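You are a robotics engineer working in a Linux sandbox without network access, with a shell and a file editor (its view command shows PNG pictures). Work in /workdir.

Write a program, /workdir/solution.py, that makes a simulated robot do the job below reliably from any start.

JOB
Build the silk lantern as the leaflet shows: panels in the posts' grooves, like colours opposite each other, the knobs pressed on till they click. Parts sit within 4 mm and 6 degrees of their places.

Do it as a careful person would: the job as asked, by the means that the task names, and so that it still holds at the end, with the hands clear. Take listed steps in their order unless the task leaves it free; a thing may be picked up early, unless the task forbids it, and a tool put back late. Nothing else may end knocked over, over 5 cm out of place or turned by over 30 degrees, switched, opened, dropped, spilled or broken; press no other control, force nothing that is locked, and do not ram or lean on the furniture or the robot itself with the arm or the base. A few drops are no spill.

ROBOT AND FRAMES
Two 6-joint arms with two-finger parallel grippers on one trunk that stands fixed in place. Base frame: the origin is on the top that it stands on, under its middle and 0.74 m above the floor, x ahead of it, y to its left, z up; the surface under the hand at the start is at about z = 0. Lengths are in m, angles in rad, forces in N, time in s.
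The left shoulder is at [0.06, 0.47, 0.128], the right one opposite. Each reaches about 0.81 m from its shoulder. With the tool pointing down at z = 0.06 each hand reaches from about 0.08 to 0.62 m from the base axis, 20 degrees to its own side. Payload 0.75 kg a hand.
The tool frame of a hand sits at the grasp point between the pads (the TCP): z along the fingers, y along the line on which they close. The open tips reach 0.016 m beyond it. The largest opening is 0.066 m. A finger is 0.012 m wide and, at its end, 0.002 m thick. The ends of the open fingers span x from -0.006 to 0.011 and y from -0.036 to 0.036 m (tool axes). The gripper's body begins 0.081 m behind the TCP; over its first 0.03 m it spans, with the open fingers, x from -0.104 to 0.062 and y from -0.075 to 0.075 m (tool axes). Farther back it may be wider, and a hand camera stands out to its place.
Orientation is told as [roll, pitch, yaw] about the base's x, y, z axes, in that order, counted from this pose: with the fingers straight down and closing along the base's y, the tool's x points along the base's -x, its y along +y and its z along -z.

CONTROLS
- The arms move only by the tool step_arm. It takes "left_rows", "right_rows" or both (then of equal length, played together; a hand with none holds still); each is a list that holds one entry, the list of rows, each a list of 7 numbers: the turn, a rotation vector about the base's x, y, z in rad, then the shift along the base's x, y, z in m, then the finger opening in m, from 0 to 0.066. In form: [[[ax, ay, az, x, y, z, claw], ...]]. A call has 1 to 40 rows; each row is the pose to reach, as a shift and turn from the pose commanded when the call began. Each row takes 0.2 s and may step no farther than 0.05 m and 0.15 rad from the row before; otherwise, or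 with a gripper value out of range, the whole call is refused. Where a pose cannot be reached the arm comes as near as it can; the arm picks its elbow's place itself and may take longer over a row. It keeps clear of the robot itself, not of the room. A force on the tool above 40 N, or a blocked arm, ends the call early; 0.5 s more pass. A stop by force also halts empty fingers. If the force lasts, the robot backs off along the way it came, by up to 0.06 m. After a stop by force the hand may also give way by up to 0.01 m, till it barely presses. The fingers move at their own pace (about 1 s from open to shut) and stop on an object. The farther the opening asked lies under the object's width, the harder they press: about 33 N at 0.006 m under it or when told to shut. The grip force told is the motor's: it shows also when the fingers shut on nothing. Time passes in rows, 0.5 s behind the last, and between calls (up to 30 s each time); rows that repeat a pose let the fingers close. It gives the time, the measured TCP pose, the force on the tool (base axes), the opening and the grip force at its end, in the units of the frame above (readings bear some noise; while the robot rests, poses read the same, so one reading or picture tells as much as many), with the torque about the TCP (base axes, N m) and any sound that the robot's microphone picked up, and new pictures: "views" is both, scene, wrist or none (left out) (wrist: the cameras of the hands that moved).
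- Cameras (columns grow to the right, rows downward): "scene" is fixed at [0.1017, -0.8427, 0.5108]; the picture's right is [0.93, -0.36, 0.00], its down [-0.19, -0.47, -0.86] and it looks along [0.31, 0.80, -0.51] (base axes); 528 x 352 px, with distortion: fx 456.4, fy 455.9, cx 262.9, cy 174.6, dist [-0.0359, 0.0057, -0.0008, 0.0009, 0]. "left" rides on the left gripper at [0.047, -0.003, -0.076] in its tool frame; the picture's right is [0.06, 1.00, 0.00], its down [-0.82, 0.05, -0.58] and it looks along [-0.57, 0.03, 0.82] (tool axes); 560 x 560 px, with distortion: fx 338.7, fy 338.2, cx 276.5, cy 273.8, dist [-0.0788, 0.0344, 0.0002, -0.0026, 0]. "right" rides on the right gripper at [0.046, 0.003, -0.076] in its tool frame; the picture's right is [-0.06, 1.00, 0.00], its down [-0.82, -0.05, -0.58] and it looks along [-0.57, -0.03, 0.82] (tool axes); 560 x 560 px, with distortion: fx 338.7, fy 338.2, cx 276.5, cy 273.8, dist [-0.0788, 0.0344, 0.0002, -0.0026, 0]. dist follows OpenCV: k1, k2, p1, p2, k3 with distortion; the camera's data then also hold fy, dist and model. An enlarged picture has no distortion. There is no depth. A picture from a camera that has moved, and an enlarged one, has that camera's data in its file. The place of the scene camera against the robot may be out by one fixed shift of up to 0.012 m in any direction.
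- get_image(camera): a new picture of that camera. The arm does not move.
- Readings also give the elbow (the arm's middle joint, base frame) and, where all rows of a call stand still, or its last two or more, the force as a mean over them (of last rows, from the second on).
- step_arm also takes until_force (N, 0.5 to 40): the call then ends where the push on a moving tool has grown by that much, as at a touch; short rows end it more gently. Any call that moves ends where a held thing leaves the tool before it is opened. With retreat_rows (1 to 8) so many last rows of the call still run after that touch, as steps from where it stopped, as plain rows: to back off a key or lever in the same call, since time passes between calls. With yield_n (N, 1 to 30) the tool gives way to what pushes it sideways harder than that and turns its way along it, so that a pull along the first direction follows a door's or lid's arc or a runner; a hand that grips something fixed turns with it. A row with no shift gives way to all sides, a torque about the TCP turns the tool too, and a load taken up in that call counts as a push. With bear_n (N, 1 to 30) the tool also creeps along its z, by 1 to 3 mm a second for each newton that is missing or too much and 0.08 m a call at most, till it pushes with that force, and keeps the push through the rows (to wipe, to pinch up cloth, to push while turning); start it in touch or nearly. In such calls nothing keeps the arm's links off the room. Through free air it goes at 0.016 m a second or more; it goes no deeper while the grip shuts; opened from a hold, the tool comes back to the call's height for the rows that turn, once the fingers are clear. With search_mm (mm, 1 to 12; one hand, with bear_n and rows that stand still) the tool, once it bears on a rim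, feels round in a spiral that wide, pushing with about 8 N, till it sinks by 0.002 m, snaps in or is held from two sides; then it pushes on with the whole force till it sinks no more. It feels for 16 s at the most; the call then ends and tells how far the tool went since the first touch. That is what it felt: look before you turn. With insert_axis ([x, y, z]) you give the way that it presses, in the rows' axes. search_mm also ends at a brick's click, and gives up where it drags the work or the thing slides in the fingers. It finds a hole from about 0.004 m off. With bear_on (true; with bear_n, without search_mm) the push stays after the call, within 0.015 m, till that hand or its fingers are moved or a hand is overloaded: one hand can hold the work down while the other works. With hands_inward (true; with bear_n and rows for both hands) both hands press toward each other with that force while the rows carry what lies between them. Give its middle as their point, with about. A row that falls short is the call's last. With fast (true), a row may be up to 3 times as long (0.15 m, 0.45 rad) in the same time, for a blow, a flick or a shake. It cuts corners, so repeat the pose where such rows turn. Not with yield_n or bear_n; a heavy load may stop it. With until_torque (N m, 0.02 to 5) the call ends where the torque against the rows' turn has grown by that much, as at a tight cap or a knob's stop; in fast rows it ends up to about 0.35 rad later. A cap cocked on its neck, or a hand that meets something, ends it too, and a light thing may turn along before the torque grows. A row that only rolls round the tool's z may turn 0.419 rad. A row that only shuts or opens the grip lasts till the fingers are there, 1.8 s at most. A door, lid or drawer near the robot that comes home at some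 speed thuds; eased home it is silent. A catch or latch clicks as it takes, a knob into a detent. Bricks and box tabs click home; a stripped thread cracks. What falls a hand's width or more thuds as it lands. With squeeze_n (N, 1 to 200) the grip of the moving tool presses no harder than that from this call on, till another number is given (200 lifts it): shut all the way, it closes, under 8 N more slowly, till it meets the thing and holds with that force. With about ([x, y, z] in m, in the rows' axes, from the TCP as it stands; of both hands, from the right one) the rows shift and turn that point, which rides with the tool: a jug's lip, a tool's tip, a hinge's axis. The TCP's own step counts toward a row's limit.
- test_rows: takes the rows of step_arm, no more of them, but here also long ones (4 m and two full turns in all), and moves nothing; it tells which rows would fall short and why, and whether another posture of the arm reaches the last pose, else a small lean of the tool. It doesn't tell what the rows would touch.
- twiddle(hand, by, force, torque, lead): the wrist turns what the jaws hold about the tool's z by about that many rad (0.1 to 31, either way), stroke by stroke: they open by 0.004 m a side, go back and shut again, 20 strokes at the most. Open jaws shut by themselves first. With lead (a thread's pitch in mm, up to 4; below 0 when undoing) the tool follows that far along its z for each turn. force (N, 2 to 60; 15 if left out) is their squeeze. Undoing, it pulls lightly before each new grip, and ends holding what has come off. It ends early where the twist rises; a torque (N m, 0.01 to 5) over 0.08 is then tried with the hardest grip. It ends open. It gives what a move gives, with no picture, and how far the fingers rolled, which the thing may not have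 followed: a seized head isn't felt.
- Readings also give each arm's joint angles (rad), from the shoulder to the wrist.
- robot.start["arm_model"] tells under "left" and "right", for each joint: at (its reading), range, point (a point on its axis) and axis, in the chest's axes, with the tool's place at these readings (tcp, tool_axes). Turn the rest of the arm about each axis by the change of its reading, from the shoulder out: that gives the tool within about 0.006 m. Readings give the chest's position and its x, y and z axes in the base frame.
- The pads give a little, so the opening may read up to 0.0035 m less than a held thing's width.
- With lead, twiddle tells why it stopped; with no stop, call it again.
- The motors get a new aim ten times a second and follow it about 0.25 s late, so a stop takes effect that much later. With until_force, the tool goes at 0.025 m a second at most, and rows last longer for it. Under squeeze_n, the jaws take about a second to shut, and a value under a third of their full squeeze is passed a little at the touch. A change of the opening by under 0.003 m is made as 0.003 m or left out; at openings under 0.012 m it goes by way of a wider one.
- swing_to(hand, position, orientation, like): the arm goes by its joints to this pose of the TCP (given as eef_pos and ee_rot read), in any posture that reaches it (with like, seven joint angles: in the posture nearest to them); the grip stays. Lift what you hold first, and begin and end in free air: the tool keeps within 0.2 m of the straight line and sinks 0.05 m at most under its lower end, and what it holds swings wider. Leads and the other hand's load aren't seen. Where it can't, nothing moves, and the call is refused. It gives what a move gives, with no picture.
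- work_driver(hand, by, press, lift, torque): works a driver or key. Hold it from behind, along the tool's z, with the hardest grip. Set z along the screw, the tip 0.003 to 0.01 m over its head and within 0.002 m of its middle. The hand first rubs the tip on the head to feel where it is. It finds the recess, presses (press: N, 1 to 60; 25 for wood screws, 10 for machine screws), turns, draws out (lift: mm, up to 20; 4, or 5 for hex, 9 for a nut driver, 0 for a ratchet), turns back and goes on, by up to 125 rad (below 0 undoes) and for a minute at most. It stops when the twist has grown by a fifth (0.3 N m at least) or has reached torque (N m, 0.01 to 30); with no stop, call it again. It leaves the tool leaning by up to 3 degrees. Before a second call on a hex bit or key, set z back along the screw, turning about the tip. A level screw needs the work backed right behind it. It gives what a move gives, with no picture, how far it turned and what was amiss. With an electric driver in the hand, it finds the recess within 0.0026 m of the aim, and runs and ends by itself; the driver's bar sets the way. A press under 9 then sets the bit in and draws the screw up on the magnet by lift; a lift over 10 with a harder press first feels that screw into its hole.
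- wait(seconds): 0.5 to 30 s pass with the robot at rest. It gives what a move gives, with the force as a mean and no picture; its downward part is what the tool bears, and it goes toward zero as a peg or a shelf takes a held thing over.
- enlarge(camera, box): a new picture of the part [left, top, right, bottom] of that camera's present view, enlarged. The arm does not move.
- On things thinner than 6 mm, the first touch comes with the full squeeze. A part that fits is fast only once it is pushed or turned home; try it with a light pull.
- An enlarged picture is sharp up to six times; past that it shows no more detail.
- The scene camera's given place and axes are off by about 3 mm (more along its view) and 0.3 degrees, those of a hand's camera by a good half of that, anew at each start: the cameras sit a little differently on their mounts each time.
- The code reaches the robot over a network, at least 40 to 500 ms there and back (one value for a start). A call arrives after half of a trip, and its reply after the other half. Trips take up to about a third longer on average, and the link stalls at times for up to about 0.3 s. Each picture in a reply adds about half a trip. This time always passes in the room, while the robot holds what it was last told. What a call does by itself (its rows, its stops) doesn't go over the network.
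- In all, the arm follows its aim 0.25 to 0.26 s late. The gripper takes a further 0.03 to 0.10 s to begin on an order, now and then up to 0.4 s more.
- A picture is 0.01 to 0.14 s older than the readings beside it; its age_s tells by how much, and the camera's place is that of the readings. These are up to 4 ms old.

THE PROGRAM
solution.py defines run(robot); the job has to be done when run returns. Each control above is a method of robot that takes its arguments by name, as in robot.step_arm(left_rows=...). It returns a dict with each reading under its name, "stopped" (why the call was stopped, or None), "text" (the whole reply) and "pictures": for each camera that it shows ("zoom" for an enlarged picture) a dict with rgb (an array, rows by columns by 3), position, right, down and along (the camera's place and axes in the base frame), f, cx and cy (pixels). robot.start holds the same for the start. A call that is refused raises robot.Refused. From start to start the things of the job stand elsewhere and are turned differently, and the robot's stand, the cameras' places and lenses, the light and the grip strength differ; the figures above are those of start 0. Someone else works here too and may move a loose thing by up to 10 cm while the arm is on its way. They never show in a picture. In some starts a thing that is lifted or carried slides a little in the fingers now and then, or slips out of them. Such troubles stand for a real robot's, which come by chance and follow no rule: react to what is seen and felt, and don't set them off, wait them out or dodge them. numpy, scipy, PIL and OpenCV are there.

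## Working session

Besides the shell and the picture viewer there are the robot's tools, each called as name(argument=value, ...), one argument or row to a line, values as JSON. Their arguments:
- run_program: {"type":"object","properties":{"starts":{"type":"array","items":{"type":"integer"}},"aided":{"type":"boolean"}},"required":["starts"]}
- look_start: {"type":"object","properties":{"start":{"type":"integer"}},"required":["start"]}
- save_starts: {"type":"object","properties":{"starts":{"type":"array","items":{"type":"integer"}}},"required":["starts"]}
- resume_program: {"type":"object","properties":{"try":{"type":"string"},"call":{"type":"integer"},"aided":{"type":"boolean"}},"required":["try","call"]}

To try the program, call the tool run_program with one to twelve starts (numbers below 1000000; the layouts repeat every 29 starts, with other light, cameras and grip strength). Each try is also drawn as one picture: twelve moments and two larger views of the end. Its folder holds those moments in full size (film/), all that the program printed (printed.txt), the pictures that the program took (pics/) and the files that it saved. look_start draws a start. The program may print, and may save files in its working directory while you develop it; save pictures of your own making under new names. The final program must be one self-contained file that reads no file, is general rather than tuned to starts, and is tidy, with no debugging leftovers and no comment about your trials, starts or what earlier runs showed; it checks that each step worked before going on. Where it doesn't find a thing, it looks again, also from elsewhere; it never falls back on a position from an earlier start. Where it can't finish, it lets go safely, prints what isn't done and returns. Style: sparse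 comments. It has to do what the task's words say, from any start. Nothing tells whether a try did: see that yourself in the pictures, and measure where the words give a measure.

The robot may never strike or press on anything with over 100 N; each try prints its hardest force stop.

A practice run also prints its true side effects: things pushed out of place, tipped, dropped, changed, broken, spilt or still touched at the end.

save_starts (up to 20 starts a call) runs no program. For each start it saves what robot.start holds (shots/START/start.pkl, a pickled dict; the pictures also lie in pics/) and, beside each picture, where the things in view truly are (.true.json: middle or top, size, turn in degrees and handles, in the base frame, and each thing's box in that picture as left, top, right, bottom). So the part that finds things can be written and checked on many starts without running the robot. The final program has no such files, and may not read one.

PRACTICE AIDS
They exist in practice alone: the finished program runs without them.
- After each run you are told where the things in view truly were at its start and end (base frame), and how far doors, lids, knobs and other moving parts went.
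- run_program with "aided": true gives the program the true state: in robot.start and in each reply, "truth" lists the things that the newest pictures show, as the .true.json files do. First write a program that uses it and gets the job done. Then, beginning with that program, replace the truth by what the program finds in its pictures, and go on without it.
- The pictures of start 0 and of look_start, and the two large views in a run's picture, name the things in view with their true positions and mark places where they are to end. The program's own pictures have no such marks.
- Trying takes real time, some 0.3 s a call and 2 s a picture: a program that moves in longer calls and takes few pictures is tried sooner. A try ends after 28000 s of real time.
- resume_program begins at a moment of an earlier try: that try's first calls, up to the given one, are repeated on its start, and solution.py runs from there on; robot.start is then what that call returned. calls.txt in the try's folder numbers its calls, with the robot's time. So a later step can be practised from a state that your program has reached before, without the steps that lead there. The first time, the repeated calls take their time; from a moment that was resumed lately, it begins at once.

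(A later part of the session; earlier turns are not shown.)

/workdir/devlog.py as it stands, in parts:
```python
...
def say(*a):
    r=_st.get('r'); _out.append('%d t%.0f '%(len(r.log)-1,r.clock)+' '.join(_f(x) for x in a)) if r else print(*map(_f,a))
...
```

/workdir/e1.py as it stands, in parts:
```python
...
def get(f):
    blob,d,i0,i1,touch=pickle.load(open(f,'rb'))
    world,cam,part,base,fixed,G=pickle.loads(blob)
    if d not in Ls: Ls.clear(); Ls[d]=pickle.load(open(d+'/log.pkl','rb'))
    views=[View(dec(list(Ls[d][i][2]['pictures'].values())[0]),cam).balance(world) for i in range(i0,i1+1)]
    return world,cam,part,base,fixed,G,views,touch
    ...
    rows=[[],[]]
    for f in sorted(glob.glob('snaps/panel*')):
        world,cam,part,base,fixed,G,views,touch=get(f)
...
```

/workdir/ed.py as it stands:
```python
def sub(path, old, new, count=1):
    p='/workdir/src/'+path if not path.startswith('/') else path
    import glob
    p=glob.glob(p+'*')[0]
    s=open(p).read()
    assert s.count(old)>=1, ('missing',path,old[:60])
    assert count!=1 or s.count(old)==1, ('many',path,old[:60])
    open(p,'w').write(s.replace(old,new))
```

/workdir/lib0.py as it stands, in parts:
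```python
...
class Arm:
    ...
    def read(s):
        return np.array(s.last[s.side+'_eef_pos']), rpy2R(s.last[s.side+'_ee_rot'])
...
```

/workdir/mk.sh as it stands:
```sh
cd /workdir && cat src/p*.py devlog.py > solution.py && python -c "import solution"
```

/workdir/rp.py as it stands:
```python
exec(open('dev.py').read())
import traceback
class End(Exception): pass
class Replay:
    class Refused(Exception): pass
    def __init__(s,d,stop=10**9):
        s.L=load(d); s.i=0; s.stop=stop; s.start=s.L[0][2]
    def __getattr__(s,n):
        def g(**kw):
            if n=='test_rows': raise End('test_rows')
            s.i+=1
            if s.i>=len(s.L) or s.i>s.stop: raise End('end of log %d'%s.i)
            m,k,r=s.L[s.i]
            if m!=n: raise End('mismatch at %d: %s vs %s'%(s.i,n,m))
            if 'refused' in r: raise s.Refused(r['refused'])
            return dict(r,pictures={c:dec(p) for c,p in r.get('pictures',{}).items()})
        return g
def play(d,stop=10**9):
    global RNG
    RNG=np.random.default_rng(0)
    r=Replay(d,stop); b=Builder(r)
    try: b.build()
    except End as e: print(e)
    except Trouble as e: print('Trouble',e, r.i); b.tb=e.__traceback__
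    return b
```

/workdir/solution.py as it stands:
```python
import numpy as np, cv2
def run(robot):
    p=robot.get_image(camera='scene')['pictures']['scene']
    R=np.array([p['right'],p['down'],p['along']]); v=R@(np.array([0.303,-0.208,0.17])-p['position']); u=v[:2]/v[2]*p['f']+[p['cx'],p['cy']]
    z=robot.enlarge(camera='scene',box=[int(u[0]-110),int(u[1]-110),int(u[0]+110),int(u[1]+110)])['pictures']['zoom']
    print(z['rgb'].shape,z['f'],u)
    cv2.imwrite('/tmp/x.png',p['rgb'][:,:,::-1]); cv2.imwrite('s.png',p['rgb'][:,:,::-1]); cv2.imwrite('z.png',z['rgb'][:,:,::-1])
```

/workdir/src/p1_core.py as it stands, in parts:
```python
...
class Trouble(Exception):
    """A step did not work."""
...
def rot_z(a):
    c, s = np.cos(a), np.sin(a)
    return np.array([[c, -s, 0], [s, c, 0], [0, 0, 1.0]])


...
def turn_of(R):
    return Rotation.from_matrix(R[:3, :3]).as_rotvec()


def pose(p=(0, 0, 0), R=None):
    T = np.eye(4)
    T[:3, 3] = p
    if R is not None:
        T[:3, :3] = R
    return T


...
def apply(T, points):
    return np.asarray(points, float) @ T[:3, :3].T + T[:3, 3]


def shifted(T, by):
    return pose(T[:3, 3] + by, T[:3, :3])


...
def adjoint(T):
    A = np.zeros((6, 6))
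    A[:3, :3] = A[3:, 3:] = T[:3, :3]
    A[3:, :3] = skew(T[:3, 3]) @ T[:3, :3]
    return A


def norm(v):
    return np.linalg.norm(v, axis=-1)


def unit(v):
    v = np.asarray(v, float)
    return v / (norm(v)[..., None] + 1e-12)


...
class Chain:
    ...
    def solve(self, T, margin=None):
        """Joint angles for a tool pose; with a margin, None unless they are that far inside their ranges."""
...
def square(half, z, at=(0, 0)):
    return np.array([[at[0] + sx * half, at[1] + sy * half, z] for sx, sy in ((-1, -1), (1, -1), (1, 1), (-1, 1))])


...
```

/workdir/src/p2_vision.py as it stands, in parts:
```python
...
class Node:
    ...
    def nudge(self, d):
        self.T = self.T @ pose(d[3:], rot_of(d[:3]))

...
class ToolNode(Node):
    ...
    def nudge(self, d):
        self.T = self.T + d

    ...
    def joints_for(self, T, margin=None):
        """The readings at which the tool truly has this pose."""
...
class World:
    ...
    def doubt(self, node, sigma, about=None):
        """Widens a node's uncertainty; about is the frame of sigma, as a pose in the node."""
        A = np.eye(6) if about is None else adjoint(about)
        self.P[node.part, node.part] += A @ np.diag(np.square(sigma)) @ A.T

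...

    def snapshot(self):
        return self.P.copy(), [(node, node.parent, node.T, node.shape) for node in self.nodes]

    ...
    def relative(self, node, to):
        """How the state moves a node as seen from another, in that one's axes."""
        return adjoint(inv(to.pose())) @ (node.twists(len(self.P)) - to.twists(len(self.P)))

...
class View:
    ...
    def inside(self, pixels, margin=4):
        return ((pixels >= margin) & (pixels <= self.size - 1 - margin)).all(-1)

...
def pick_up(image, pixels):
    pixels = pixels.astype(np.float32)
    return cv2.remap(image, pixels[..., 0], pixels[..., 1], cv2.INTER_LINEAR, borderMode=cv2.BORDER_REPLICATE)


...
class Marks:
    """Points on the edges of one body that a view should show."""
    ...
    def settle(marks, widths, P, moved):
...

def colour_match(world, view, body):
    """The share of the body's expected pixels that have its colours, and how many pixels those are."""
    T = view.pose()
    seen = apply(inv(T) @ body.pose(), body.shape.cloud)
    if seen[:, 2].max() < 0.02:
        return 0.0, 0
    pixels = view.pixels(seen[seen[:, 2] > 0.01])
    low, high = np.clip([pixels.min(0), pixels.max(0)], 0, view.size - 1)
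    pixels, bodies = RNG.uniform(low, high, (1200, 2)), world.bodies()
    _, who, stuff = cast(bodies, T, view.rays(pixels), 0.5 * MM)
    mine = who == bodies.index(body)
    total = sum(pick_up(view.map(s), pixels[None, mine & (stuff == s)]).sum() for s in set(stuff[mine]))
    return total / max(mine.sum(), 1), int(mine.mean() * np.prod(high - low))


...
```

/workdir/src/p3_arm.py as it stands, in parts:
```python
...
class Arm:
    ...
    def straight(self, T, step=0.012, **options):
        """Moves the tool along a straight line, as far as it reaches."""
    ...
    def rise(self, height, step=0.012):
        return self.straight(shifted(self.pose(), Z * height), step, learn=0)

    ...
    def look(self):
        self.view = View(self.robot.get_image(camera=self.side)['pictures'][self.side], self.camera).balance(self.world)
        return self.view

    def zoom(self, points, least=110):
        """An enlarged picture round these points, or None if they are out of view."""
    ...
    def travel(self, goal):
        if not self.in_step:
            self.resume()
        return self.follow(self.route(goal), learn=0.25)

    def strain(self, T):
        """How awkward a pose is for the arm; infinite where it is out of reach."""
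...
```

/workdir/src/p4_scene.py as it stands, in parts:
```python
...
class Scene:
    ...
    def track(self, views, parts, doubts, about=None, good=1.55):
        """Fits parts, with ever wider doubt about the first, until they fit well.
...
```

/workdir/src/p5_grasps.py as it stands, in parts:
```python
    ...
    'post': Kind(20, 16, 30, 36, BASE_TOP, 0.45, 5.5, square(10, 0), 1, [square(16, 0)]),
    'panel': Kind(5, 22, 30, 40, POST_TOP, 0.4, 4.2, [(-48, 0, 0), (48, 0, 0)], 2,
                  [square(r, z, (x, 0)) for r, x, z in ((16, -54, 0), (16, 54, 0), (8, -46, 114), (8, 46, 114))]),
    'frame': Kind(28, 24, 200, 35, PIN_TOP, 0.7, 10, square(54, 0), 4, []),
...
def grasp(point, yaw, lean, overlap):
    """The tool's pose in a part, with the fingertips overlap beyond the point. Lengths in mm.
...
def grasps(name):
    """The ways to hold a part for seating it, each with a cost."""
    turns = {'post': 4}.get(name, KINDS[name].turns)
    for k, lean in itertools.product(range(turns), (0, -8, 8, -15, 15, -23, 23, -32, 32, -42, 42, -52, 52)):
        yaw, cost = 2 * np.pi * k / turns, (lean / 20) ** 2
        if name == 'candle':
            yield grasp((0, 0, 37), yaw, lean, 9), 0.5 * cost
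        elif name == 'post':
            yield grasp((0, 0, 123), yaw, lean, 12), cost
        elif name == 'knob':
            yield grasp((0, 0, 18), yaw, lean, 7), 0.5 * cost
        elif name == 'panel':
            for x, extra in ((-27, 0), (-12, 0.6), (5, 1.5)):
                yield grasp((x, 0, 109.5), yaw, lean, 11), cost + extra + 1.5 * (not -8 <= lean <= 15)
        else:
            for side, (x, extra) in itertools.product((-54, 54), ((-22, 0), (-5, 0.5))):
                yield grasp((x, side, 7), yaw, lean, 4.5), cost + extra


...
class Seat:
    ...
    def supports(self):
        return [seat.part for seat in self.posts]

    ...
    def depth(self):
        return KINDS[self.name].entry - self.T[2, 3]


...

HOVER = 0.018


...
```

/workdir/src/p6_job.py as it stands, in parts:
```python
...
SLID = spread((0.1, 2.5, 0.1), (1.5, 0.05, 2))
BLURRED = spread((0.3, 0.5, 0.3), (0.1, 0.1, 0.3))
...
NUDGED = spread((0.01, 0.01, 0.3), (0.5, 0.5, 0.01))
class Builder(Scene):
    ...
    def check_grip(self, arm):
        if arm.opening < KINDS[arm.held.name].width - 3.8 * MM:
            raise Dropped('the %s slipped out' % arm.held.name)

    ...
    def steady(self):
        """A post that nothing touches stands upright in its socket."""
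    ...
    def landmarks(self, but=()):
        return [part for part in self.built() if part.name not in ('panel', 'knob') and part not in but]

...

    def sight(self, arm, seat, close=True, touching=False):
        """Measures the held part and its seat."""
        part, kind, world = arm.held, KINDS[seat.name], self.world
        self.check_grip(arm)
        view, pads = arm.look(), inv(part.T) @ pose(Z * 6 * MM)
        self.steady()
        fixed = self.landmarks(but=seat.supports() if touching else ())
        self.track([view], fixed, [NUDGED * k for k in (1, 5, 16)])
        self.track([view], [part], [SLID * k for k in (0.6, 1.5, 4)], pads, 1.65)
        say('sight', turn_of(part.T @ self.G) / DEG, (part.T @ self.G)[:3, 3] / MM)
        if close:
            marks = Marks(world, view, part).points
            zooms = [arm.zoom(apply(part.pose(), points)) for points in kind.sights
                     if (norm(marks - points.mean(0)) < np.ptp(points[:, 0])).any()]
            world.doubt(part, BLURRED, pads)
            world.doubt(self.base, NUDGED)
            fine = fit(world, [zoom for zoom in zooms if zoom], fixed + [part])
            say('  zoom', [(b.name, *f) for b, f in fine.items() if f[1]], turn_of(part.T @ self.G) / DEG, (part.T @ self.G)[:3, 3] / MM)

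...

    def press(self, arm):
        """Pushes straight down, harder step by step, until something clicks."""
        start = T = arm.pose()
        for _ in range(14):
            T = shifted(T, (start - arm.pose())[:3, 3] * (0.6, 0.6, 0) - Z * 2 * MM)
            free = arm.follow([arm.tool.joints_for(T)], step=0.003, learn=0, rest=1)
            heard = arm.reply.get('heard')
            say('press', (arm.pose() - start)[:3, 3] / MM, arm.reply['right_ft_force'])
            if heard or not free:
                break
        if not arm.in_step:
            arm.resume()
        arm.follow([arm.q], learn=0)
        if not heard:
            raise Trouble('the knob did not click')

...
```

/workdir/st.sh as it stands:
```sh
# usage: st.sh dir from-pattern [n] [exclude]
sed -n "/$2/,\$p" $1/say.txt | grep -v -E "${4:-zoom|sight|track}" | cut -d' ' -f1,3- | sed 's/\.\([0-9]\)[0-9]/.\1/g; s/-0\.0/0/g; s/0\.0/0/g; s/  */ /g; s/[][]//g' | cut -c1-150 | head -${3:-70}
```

```bash
cd /workdir && export OMP_NUM_THREADS=1 && rm -f v/a.png && cat > e2.py <<'E'
import sys; sys.argv.append('x')
exec(open('e1.py').read())
def bar_end(view, T, corner, joint, free):
    """How far a held panel's corner lies from its place, across the line of sight.

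    The panel is seen edge-on, as a strip. A joint shows 9 mm before each top corner; at a free corner the strip ends.
    """
    T = inv(view.pose()) @ T
    ray = corner - inv(T)[:3, 3]
    way = unit(np.cross(Y, ray))
    way *= np.sign(way @ (corner - Z * PANEL_H / 2 if free else np.sign(corner[0]) * X))
    s, y = np.arange(-160, 161) * MM / 8, np.arange(-32, 33) * MM / 8
    pixels = view.pixels(apply(T, corner + s[:, None, None] * way + y[:, None] * Y))
    tones = cv2.GaussianBlur(pick_up(view.tones, pixels), (0, 0), 1.5)
    across = norm(np.gradient(cv2.blur(tones, (7, 1)), axis=0)[:, [22, 32, 42]]).min(1)
    along = norm(np.gradient(cv2.blur(tones, (1, 7)), axis=1))
    sides = np.minimum(along[:, 6:18].max(1), along[:, 47:59].max(1))
    peaks = across * (across >= cv2.dilate(across, np.ones((5, 1)))[:, 0])
    def level(values, at, span=1):
        values = cv2.blur(values / (values + 0.012), (1, span))[:, 0]
        return np.interp(s + at, s, values)
    score = level(peaks, 0)
    if joint:
        gap = (apply(pose(), corner - np.sign(corner[0]) * X * 9 * MM) - corner + ray)
        at = gap @ way * norm(ray) / (gap @ unit(ray))
        score = score + 0.6 * level(cv2.dilate(across, np.ones((7, 1)))[:, 0], at)
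    if free:
        score = score + level(sides, -2.2 * MM, 24) - level(sides, 2.2 * MM, 24)
    score = np.where((peaks > 0.002) & view.inside(pixels[:, 32], 12), score - 0.5 * (s / 0.02) ** 2, -1)
    best = score.argmax()
    return way, s[best], score[best], score[np.abs(s - s[best]) > 1.5 * MM].max()
rows=[[],[],[]]
for f in sorted(glob.glob('snaps/panel*')):
    world,cam,part,base,fixed,G,views,touch=get(f)
    if len(views)<3 or len(rows[0])>=20 or int(f[-7:-4]) in (197,220,236,282,293,305,319,381,387,402,427,441): continue
    eye=apply(inv(part.pose()),cam.pose()[:3,3]); sx=np.sign(eye[0])
    for row,(c,j,fr) in zip(rows,(((sx*48,0,0),0,1),((-sx*48,0,114),1,1),((sx*48,0,114),1,0))):
        c=np.array(c)*MM
        v=max(views,key=lambda v:v.f[0]*v.inside(v.pixels(apply(inv(v.pose())@part.pose(),c)),20))
        way,s,a,b=bar_end(v,part.pose(),c,j,fr)
        px=v.pixels(apply(inv(v.pose())@part.pose(),c+np.arange(16,-16,-1/7)[:,None,None]*MM*way+np.arange(-5.5,5.5,1/7)[:,None]*MM*Y))
        im=pick_up(v.rgb,px).copy(); r=int(np.clip(112-s/MM*7,0,223)); im[r,:14]=im[r,-14:]=(0,255,0)
        cv2.putText(im,f[-7:-4]+'t'*touch,(2,12),0,.45,(255,255,0),1); cv2.putText(im,'%.1f %.1f'%(a,b),(2,218),0,.5,(0,255,255),1); row.append(im)
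cv2.imwrite('v/a.png',np.vstack([np.hstack(r) for r in rows])[:,:,::-1])
E
python e2.py
```

```text
(no output)
```

View /workdir/v/a.png

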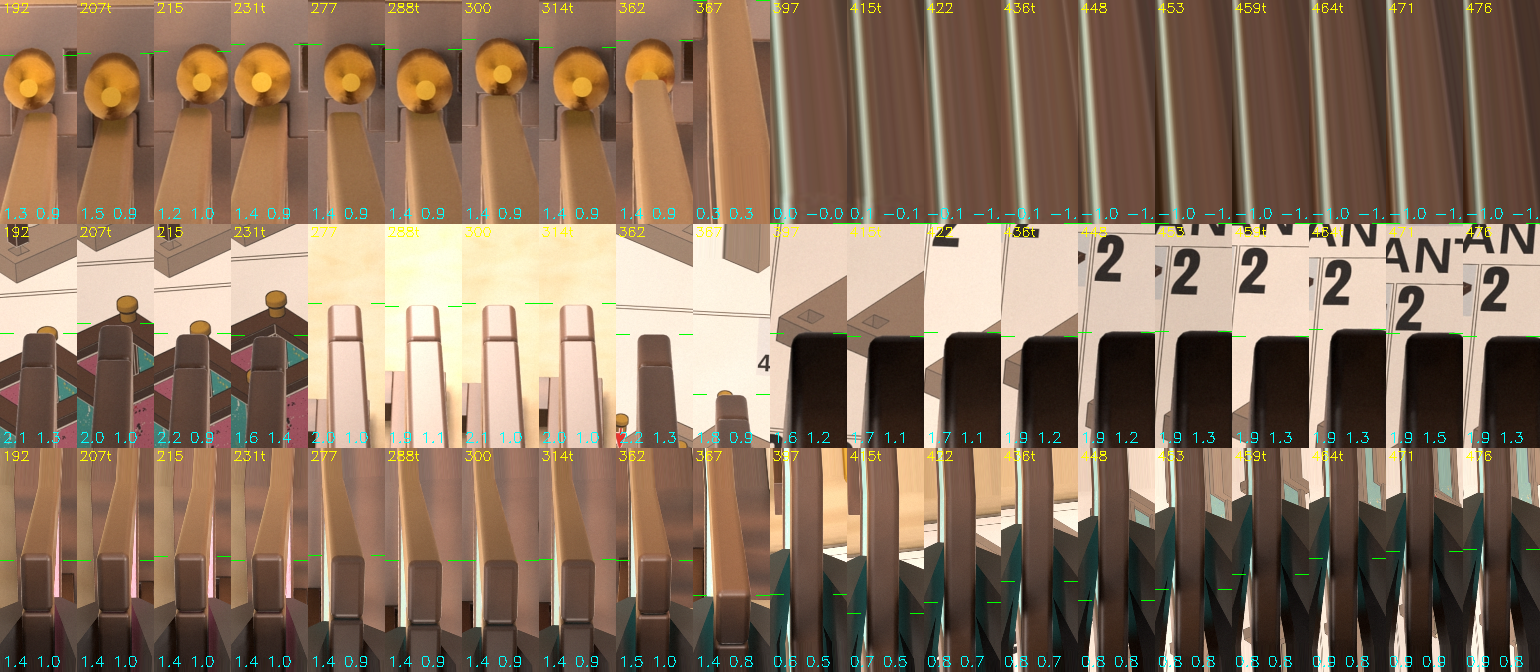

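```bash
cd /workdir && export OMP_NUM_THREADS=1 && python - <<'E'
from ed import sub
sub('p2','''    def snapshot(self):''','''    def update(self, H, miss, sigma):
        gain = np.linalg.solve(H @ self.P @ H.T + np.diag(np.square(sigma)), H @ self.P).T
        self.nudge(gain @ miss)
        self.P = self.P - gain @ H @ self.P

    def snapshot(self):''')
sub('p2','''def colour_match(''','''def bar_end(view, panel, corner, free):
    """How far a corner of a held panel lies from its place: (the way across the line of sight, how far, how clearly).

    The panel shows edge-on, as a strip that stops at a free corner. A joint lies 9 mm inside each top corner.
    """
    T = inv(view.pose()) @ panel.pose()
    ray, outward = corner - inv(T)[:3, 3], np.sign(corner[0]) * X
    way = unit(np.cross(Y, ray))
    way *= np.sign(way @ outward)
    s, y = np.arange(-160, 161) * MM / 8, np.arange(-32, 33) * MM / 8
    pixels = view.pixels(apply(T, corner + s[:, None, None] * way + y[:, None] * Y))
    tones = cv2.GaussianBlur(pick_up(view.tones, pixels), (0, 0), 1.5)
    across = norm(np.gradient(cv2.blur(tones, (7, 1)), axis=0)[:, [22, 32, 42]]).min(1)
    along = norm(np.gradient(cv2.blur(tones, (1, 7)), axis=1))
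    sides = np.minimum(along[:, 6:18].max(1), along[:, 47:59].max(1))
    near_peak = cv2.dilate(across, np.ones((7, 1)))[:, 0]

    def level(values, at, span=1):
        return np.interp(s + at, s, cv2.blur(values / (values + 0.012), (1, span))[:, 0])

    score = level(across, 0) - 0.5 * (s / 0.02) ** 2
    if corner[2]:
        joint = ray - 9 * MM * outward
        score += 0.6 * level(near_peak, joint @ way * norm(ray) / (joint @ unit(ray)))
    if free:
        score += level(sides, -2.2 * MM, 24) - level(sides, 2.2 * MM, 24)
    score[(across < np.maximum(near_peak, 0.002)) | ~view.inside(pixels[:, 32], 12)] = -1
    return way, s[score.argmax()], score.max()


def colour_match(''')
sub('p5','''POST_TOP, 0.4, 4.2, [(-48, 0, 0), (48, 0, 0)], 2,
                  [square(r, z, (x, 0)) for r, x, z in ((16, -54, 0), (16, 54, 0), (8, -46, 114), (8, 46, 114))]),''','''POST_TOP, 0.4, 4.2, [(-48, 0, 0), (48, 0, 0)], 2, [square(16, 0, (-54, 0)), square(16, 0, (54, 0))]),''')
sub('p5','''            for x, extra in ((-27, 0), (-12, 0.6), (5, 1.5)):
                yield grasp((x, 0, 109.5), yaw, lean, 11), cost + extra + 1.5 * (not -8 <= lean <= 15)
''','''            if abs(lean) <= 15:
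                yield grasp((-33 if lean > 10 else -27, 0, 109.5), yaw, lean, 11), cost * 2
''')
sub('p5','''HOVER = 0.018
''','''HOVER = 0.03
''')
s=open('src/p6_job.py').read()
a=s.index('    def sight(self'); b=s.index('    def press(')
s=s[:a]+'''    def gauge(self, arm, whole=False):
        """Finds how a panel sits between the pads, from its top corners or also the near foot.

        Gives the enlarged views and how far the corners were off.
        """
        part, world = arm.held, self.world
        near = np.sign(apply(inv(part.pose()), arm.camera.pose()[:3, 3])[0])
        corners = (np.array([(-48, 0, 114), (48, 0, 114), (48, 0, 0)]) * (near, 1, 1) * MM)[:2 + whole]
        zooms = [arm.zoom(apply(part.pose(), [corner]), 130) for corner in corners]
        if not all(zooms):
            raise Trouble('the panel has swung out of view')
        ways, misses, scores = map(np.array, zip(*(bar_end(zoom, part, corner, free) for zoom, corner, free in zip(zooms, corners, (1, 0, 1)))))
        say('  gauge', misses / MM, scores)
        if whole or np.abs(misses).max() > 0.6 * MM:
            world.doubt(part, SLID * (1, 1, 1, 1, 0, 1), inv(part.T) @ pose(Z * 6 * MM))
            A = adjoint(inv(part.T @ inv(part.T) @ inv(arm.camera.pose()) @ part.pose())) @ world.relative(part, arm.camera)
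            world.update(np.c_[np.cross(corners, ways), ways] @ A, misses, np.where(scores > 1.05, 0.1, 2) * MM)
        return zooms, np.abs(misses).max() if scores.min() > 0.9 else np.inf

    def sight(self, arm, seat, close=True, touching=False, whole=False):
        """Measures the held part and its seat. Gives how far a panel's corners were off."""
        part, kind, world = arm.held, KINDS[seat.name], self.world
        self.check_grip(arm)
        view, pads = arm.look(), inv(part.T) @ pose(Z * 6 * MM)
        self.steady()
        fixed = self.landmarks(but=seat.supports() if touching else ())
        self.track([view], fixed, [NUDGED * k for k in (1, 5, 16)])
        if seat.name == 'panel':
            zooms, off = self.gauge(arm, whole)
        else:
            zooms, off = [], 0
            self.track([view], [part], [SLID * k for k in (0.6, 1.5, 4)], pads, 1.65)
        if close:
            marks = Marks(world, view, part).points
            zooms += [arm.zoom(apply(part.pose(), points)) for points in kind.sights
                      if not whole and (norm(marks - points.mean(0)) < np.ptp(points[:, 0])).any()]
            world.doubt(part, BLURRED * ((1, 0, 1, 0, 1, 0) if seat.name == 'panel' else 1), pads)
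            world.doubt(self.base, NUDGED)
            fine = fit(world, [zoom for zoom in zooms if zoom], fixed + [part])
            say('  zoom', [(b.name, *f) for b, f in fine.items() if f[1]])
        say('sight', turn_of(part.T @ self.G) / DEG, (part.T @ self.G)[:3, 3] / MM)
        return off

    def seat_it(self, arm, seat, turn):
        part, kind = arm.held, KINDS[seat.name]

        def aim(depth, offset=np.eye(4)):
            return shifted(seat.pose(depth) @ offset @ turn @ inv(part.T), Z * (seat.depth() - depth))

        def sunk():
            return seat.depth() - apply(inv(seat.pose()) @ part.pose(), kind.feet)[:, 2].max()

        def state():
            return apply(inv(seat.pose() @ turn) @ part.pose(), kind.feet[:2]) / MM - (kind.feet[:2] + Z * seat.depth()) / MM

        def line_up(attempt):
            if seat.name == 'panel':
                for k in range(6):
                    arm.straight(aim(-HOVER - 4 * MM, pose((0, 0.019 + 0.006 * (k % 3), 0))))
                    if self.sight(arm, seat, whole=True) < 0.4 * MM and k:
                        break
                else:
                    raise Trouble('cannot tell how the panel sits in the hand')
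                arm.straight(aim(-HOVER), 0.006)
                self.sight(arm, seat, False)
                arm.settle(aim(-0.026), apply(part.T, kind.feet), MM, 4)
            for height in (9 * MM, 4 * MM):
                arm.straight(aim(-height), 0.004)
                self.sight(arm, seat)
                if sunk() < -height - 4 * MM:
                    return False
            x, y, yaw = RNG.normal(size=3) * np.clip(attempt - 1, 0, 3) * (0.17 * MM, 0.17 * MM, 0.15 * DEG)
            miss = arm.settle(aim(-1.8 * MM, pose((x, y, 0), rot_z(yaw))), apply(part.T, kind.feet), kind.within)
            say('settled', seat.name, attempt, miss / MM, state())
            return True

        def lower(depth, first):
            arm.straight(shifted(arm.pose(), Z * (sunk() - depth)) if first else aim(depth), 0.0015 if depth < 0.015 else 0.004, learn=0)
            felt = sunk()
            self.sight(arm, seat, False, touching=True)
            say('  stage', depth / MM, felt / MM, sunk() / MM, state())
            return sunk() > 0.95 * depth - 2 * MM and (depth > 0.015 or felt - sunk() < 1.5 * MM)

        height = 0.04 if arm.strain(aim(-0.04)) < 1.5 else HOVER
        arm.travel(arm.tool.joints_for(aim(-height)))
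        stages = [d for d in np.array([kind.probe / MM, kind.probe / MM + 4, 15, 50]) * MM if d < seat.depth() - 3 * MM] + [seat.depth()]
        for attempt in range(10):
            self.sight(arm, seat, False)
            if line_up(attempt) and all(lower(depth, depth == stages[0]) for depth in stages):
                break
            arm.rise(sunk() + (HOVER if seat.name == 'panel' else 0.012), 0.004)
        else:
            raise Trouble('the %s does not go in' % seat.name)
        if seat.name == 'knob':
            self.press(arm)

'''+s[b:]
s=s.replace("adjoint(inv(part.T @ inv(part.T) @ inv(arm.camera.pose()) @ part.pose()))","adjoint(inv(part.pose()) @ arm.camera.pose())")
open('src/p6_job.py','w').write(s)
E
sh mk.sh; cat a4.py | head -50
```

```text
exec(open('t2.py').read())
for s in map(int,sys.argv[1:]):
    class R: start=start_of(s)
    S=Scene(R); w=S.world; B=truth_world(w,s); del w.keep_out['unseen']; w.keep_out['back']=leaflet_shape(),pose((.57,-.19,0)); t0=time.time()
    for a in (S.left,S.right): a.stand_at(a.chain.solve(pose(a.chain.shoulder+(.24,0,.17),TOOL_DOWN)),.06)
    for n,b in B.items(): b.name=n.rstrip('0123456789')
    base=[b for b in B.values() if b.name=='base'][0]; seats=lantern_seats(base); out=[]
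    def lean(G): return round(np.degrees(np.arcsin(G[2,0]))) 
    for seat in seats[:5]:
        p=[b for b in B.values() if b.name==seat.name and b not in [x.part for x in seats]][0]; seat.part=p; p.T=seat.pose()
    for p in sorted([b for b in B.values() if b.name=='panel'],key=lambda p:norm(p.T[:3,3]-S.right.chain.shoulder)):
        free=[x for x in seats if x.name=='panel' and not x.part]
        r=next(plans(S.right,p,free,p.pose(),1.5),None)
        if r: out.append('D%d'%lean(r[0]))
        else:
            m=meeting(S.left,S.right,p,plans(S.right,p,free))
            if m is None: out.append('XX'); r=(None,free[0],pose())
            else:
                r=m[2]; H=S.left.tool.pose_at(m[1])@inv(m[0]); out.append('H%d/%d(%.2f %.2f %.2f %d)'%(lean(r[0]),lean(m[0]),*H[:3,3],yaw_of(H)/DEG))
        r[1].part=p; p.T=r[1].pose()@r[2]
    print(s,*out,'%.0fs'%(time.time()-t0))
```

run_program(
  starts=[2],
)

```text
start 2: the program ran to its end; ended at 1082 s after 824 calls; force stops 0; side effects: none; picture: runs/024_start2/film.png
truly, at the start (base frame, m): lantern base middle [0.306, -0.209, 0.015], turned -83.0 degrees; battery candle middle [0.109, -0.249, 0.033], turned -88.0 degrees; grooved post middle [0.439, -0.293, 0.088], turned -92.0 degrees; grooved post middle [0.437, -0.353, 0.088], turned -2.0 degrees; grooved post middle [0.497, -0.356, 0.088], turned -92.0 degrees; grooved post middle [0.499, -0.296, 0.088], turned 178.0 degrees; pink silk panel middle [0.439, 0.058, 0.065], turned -2.0 degrees; teal silk panel middle [0.437, 0.017, 0.065], turned -2.0 degrees; pink silk panel middle [0.434, -0.079, 0.065], turned -2.0 degrees; teal silk panel middle [0.436, -0.029, 0.065], turned -2.0 degrees; lantern frame middle [0.173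, 0.078, 0.006], turned -85.0 degrees; brass knob middle [0.207, -0.366, 0.013], turned 147.0 degrees; brass knob middle [0.461, -0.181, 0.013], turned -110.0 degrees; brass knob middle [0.298, -0.361, 0.013], turned 35.0 degrees; brass knob middle [0.167, -0.192, 0.013], turned -144.0 degrees; panel holder middle [0.436, -0.008, 0.014], turned -92.0 degrees
truly, at the end (base frame, m): lantern base middle [0.306, -0.209, 0.015], turned -83.0 degrees; grooved post middle [0.246, -0.161, 0.088], turned -83.0 degrees; grooved post middle [0.258, -0.268, 0.088], turned 7.0 degrees; grooved post middle [0.353, -0.149, 0.088], turned -174.0 degrees; grooved post middle [0.365, -0.256, 0.088], turned 97.0 degrees; pink silk panel middle [0.36, -0.203, 0.087], turned -83.0 degrees; teal silk panel middle [0.252, -0.215, 0.087], turned -83.0 degrees; pink silk panel middle [0.311, -0.263, 0.087], turned 6.0 degrees; teal silk panel middle [0.299, -0.155, 0.087], turned 7.0 degrees; lantern frame middle [0.306, -0.209, 0.151], turned -84.0 degrees; brass knob middle [0.258, -0.268, 0.17], turned -177.0 degrees; brass knob middle [0.354, -0.149, 0.17], turned -73.0 degrees; brass knob middle [0.246, -0.161, 0.17], turned 175.0 degrees; brass knob middle [0.365, -0.256, 0.17], turned 73.0 degrees; leaf collar middle [0.26, 0.435, 0.011], turned -60.0 degrees; stepped block middle [0.365, 0.55, 0.027], turned -90.0 degrees
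```

```bash
cd /workdir && cp -r src src_v1 && sh st.sh runs/024_start2 inspect 200 'zoom|sight|track|gauge|plan|pass|grip' | awk '$2=="stage" && $3>5 && $3<100 && $5>$3-2 {next} {print}' | cut -c1-80; tail -1 runs/024_start2/say.txt
```

```text
189 inspect -0.6 -0.1 0.1 0 0.9 0 0.8 0.1 0.2 0.2 -0.4 -0.3
230 settled panel 0 0.3 0.2 0 2.0 0.2 -0.1 1.8
234 stage 4.2 3.8 3.9 0.9 0 -3.9 0.9 -0.4 -4.0
242 stage 15.0 15.0 9.5 5.4 -0.2 -15.4 5.2 0 -9.5
274 settled panel 1 0.2 0.1 0.3 1.3 0.1 0 1.6
278 stage 4.2 4.1 3.0 1.2 -0.2 -4.5 1.2 -0.6 -3.0
282 stage 8.2 9.9 4.9 4.9 0 -9.6 4.8 -0.4 -4.9
316 settled panel 2 0.3 0.2 0.1 1.2 0.2 -0.1 1.3
320 stage 4.2 3.8 2.5 2.5 0 -4.4 2.5 -0.5 -2.5
324 stage 8.2 7.8 3.8 4.1 -0.4 -7.6 4.1 -1.0 -3.8
361 settled panel 3 0.5 -0.2 -0.3 1.5 -0.2 -0.1 1.5
365 stage 4.2 3.8 3.9 0 0 -4.0 0 0.3 -3.9
369 stage 8.2 8.5 2.6 7.1 -0.1 -8.3 7.0 0 -2.6
404 settled panel 4 0.1 0.2 1.0 2.1 0.2 -0.7 1.9
408 stage 4.2 3.0 3.2 0 0.7 -3.2 0 -1.6 -3.3
424 stage 117.0 115.6 111.0 5.5 1.2 -121.3 4.9 0.8 -111.0
427 seated panel 1.9 -0.1 0 0.1 0.6 0.8 0
430 inspect 0.2 0 0.9 0.5 0.2 0.2 0.1 0.1 -0.5 0 0.1 -0.3
473 settled panel 0 0.1 0.4 0.2 1.7 0.4 0.2 1.9
477 stage 4.2 4.6 4.1 0.9 -0.2 -4.4 0.9 0.1 -4.1
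493 stage 117.0 115.7 114.0 3.5 1.5 -117.8 3.4 0.8 -114.0
496 seated panel 1.8 0 0 0.2 0.2 -0.3 0
499 inspect 0.2 -0.4 1.0 0 0.2 0 -0.2 0.5 -0.4 0.4 0.1 -0.2
553 settled panel 0 0.4 -0.2 -0.1 1.8 -0.2 0.4 1.8
557 stage 4.2 4.4 4.6 -0.3 -0.4 -4.6 -0.3 0.2 -4.6
573 stage 117.0 115.9 112.5 -4.1 0.1 -112.5 -4.5 -0.3 -121.4
576 seated panel 1.9 0.1 0 -0.2 -0.2 0.3 0
579 inspect 0.2 0 0.8 0.5 0.1 0 0 0.2 0 0.1 0.1 -0.1
633 settled panel 0 0.4 0 -0.2 2.1 0 -0.1 1.9
637 stage 4.2 4.1 4.6 0.6 0 -4.6 0.6 -0.4 -4.7
653 stage 117.0 115.7 112.7 -2.9 0.8 -112.7 -3.1 1.3 -119.5
656 seated panel 1.8 0 0 0.2 -0.2 -0.8 0
659 inspect -0.5 0 0.6 0 0.7 0.2 0.8 0.1 0 0.4 -0.6 0.8
675 settled frame 0 0.4 -0.2 0 1.5 -0.2 0.2 1.7
686 seated frame 1.9 -0.1 0.2 0 0.5 -0.2 -0.6
705 settled knob 0 0.5 -0.1 -0.4 1.3
710 press 0.6 0.6 -0.7 0.1 0.3 8.8
711 press 0.7 0.7 -0.9 0.6 0.1 10.5
712 press 0.4 0.7 -0.9 0.8 1.1 12.2
713 press 0.6 0.8 -1.0 -1.5 0 15.5
714 !! step_arm None snap 
714 press 0.8 1.0 -1.5 0.1 0.7 18.3
718 seated knob 1.8 -0.2 1.8 0 1.0 0.7 0.2
738 settled knob 0 0.7 0.7 -0.1 1.6
743 press 0.1 0.2 -0.2 -0.9 0.5 4.9
744 press 0.8 0.8 -0.8 1.2 1.2 8.3
745 press 0.6 1.2 -1.1 0.4 1.2 9.3
746 press 0.7 1.3 -1.2 0.8 1.8 12.4
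747 press 0.6 1.1 -1.3 1.9 1.6 15.5
748 !! step_arm None snap 
748 press 0.3 0.9 -2.1 0.3 1.0 14.4
752 seated knob 1.8 1.5 -0.2 0 -0.8 -0.6 0.2
772 settled knob 0 0.5 -0.3 0.5 3.6
777 press 1.2 0.6 -0.5 1.4 0.1 7.7
778 press 0.2 0.1 -0.4 2.9 2.1 5.2
779 press 0.8 0.7 -1.0 0.8 -0.2 12.4
780 press 0.1 0.4 -1.1 0.4 -0.3 12.4
781 press 0.3 0.2 -1.3 1.7 0.7 16.4
782 press 0.5 0.5 -1.5 1.1 1.3 18.5
783 press -0.1 -0.6 -1.4 -0.2 -0.1 18.4
784 !! step_arm None snap 
784 press 0.8 0.3 -2.3 -0.3 0 18.3
788 seated knob 1.8 0 -1.2 0 -0.2 0.5 0
805 settled knob 0 0.4 -0.2 0.2 0.2
810 press 0.3 0.3 0 -0.2 -0.5 5.8
811 press 0.3 0.4 0 0.1 0 6.7
812 press 1.6 1.7 -0.7 0 0.6 10.8
813 press -0.3 -0.7 -0.3 1.9 3.6 5.1
814 press -0.1 0.6 -0.7 -0.6 -1.1 11.7
815 press 1.0 0.9 -0.8 0.7 -0.4 15.4
816 press 0.8 0.8 -0.8 0.6 0.3 16.7
817 press 1.5 1.1 -1.0 0.9 0.5 19.1
818 !! step_arm None snap 
818 press 0.5 0.7 -2.1 0.7 2.2 20.4
822 seated knob 1.7 0 1.3 0 0.3 0 0.2
824 cpu 128.3
824 t1082 cpu 128.34
```

View /workdir/runs/024_start2/film.png

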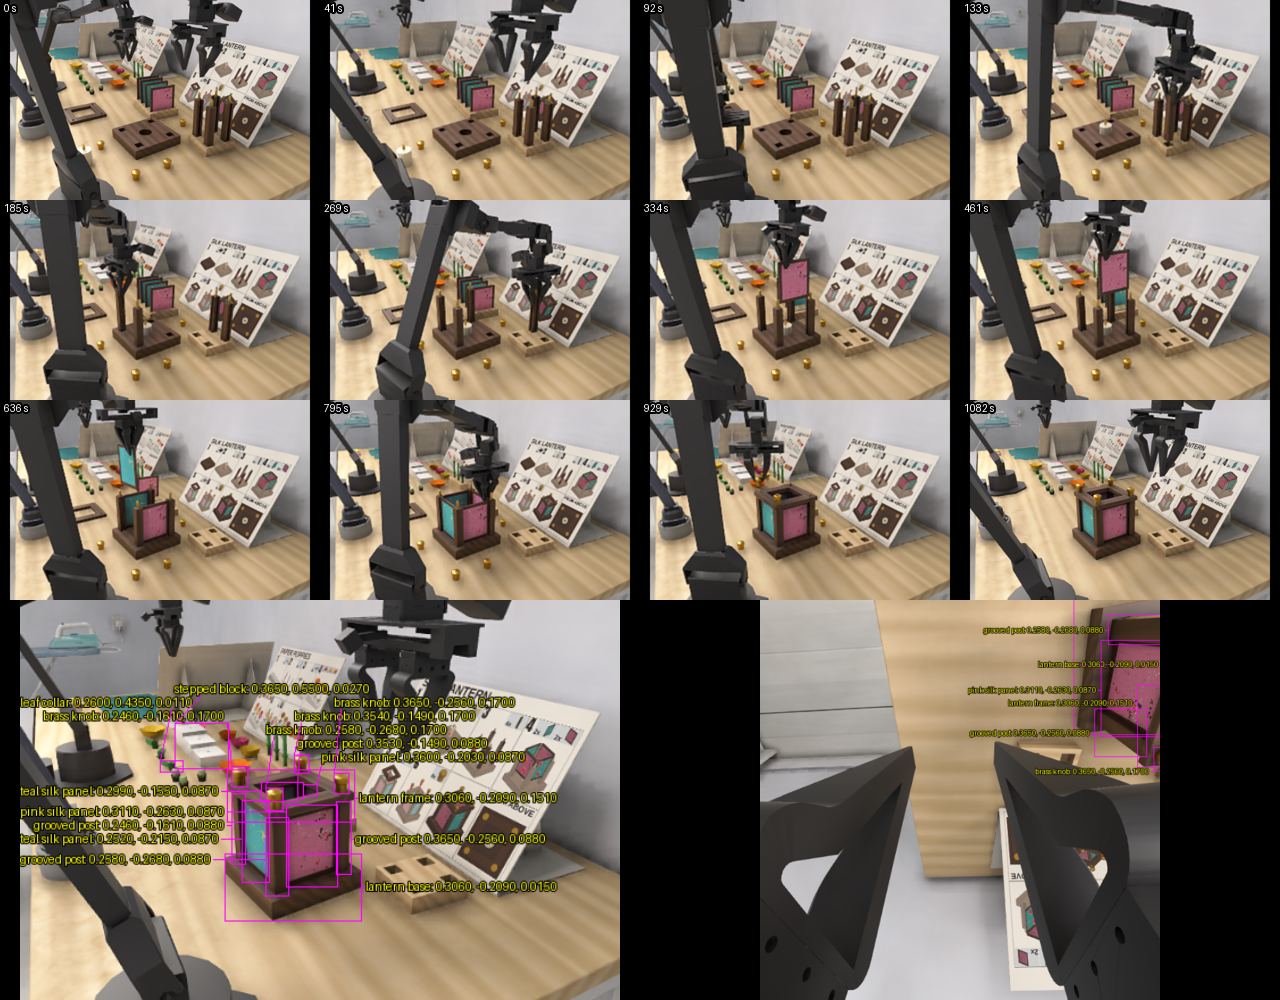

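```bash
cd /workdir && export OMP_NUM_THREADS=1 && python - <<'E'
from ed import sub
sub('p1','''SOCKET_FLOOR = 10 * MM
CANDLE_FLOOR = 8 * MM
''','''SOCKET_FLOOR = 8 * MM
''')
sub('p5','pose(Z * CANDLE_FLOOR)','pose(Z * SOCKET_FLOOR)')
sub('p6','''        if seat.name == 'panel':
            zooms, off = self.gauge(arm, whole)
        else:
            zooms, off = [], 0
            self.track''','''        zooms, off = [], 0
        if seat.name == 'panel':
            if part.pose()[2, 3] > BASE_TOP + 0.04:
                zooms, off = self.gauge(arm, whole)
        else:
            self.track''')
E
sh mk.sh; cat > sm.py <<'E'
# compact summary of runs: sm.py prefix...
import sys,glob,re
for pre in sys.argv[1:]:
  for d in sorted(glob.glob('runs/%s*'%pre)):
    try: L=open(d+'/say.txt').read().split('\n')
    except Exception: print(d,'no log'); continue
    out=[]; 
    for l in L:
        w=l.split()
        if len(w)<3: continue
        if w[2]=='plan': out.append(w[3][:2])
        elif w[2]=='pass': out[-1]+='H'
        elif w[2]=='settled': out[-1]+='.'
        elif w[2]=='!!' and 'snap' not in l: out.append('<%s %s>'%(w[0],' '.join(x for x in w[4:] if x!='None')[:32]))
        elif w[2]=='REFUSED': out.append('<%s refused>'%w[0])
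        elif w[2]=='note': out.append('<%s %s>'%(w[0],' '.join(w[3:])[:50]))
        elif w[2]=='cpu': out.append('%s/%s'%(w[0],w[1]))
    print(d[5:],' '.join(out))
E
(python a4.py $(seq 0 28) 2>&1 | sed 's/([^)]*)//g' > a4.txt &)
```

```text
(no output)
```

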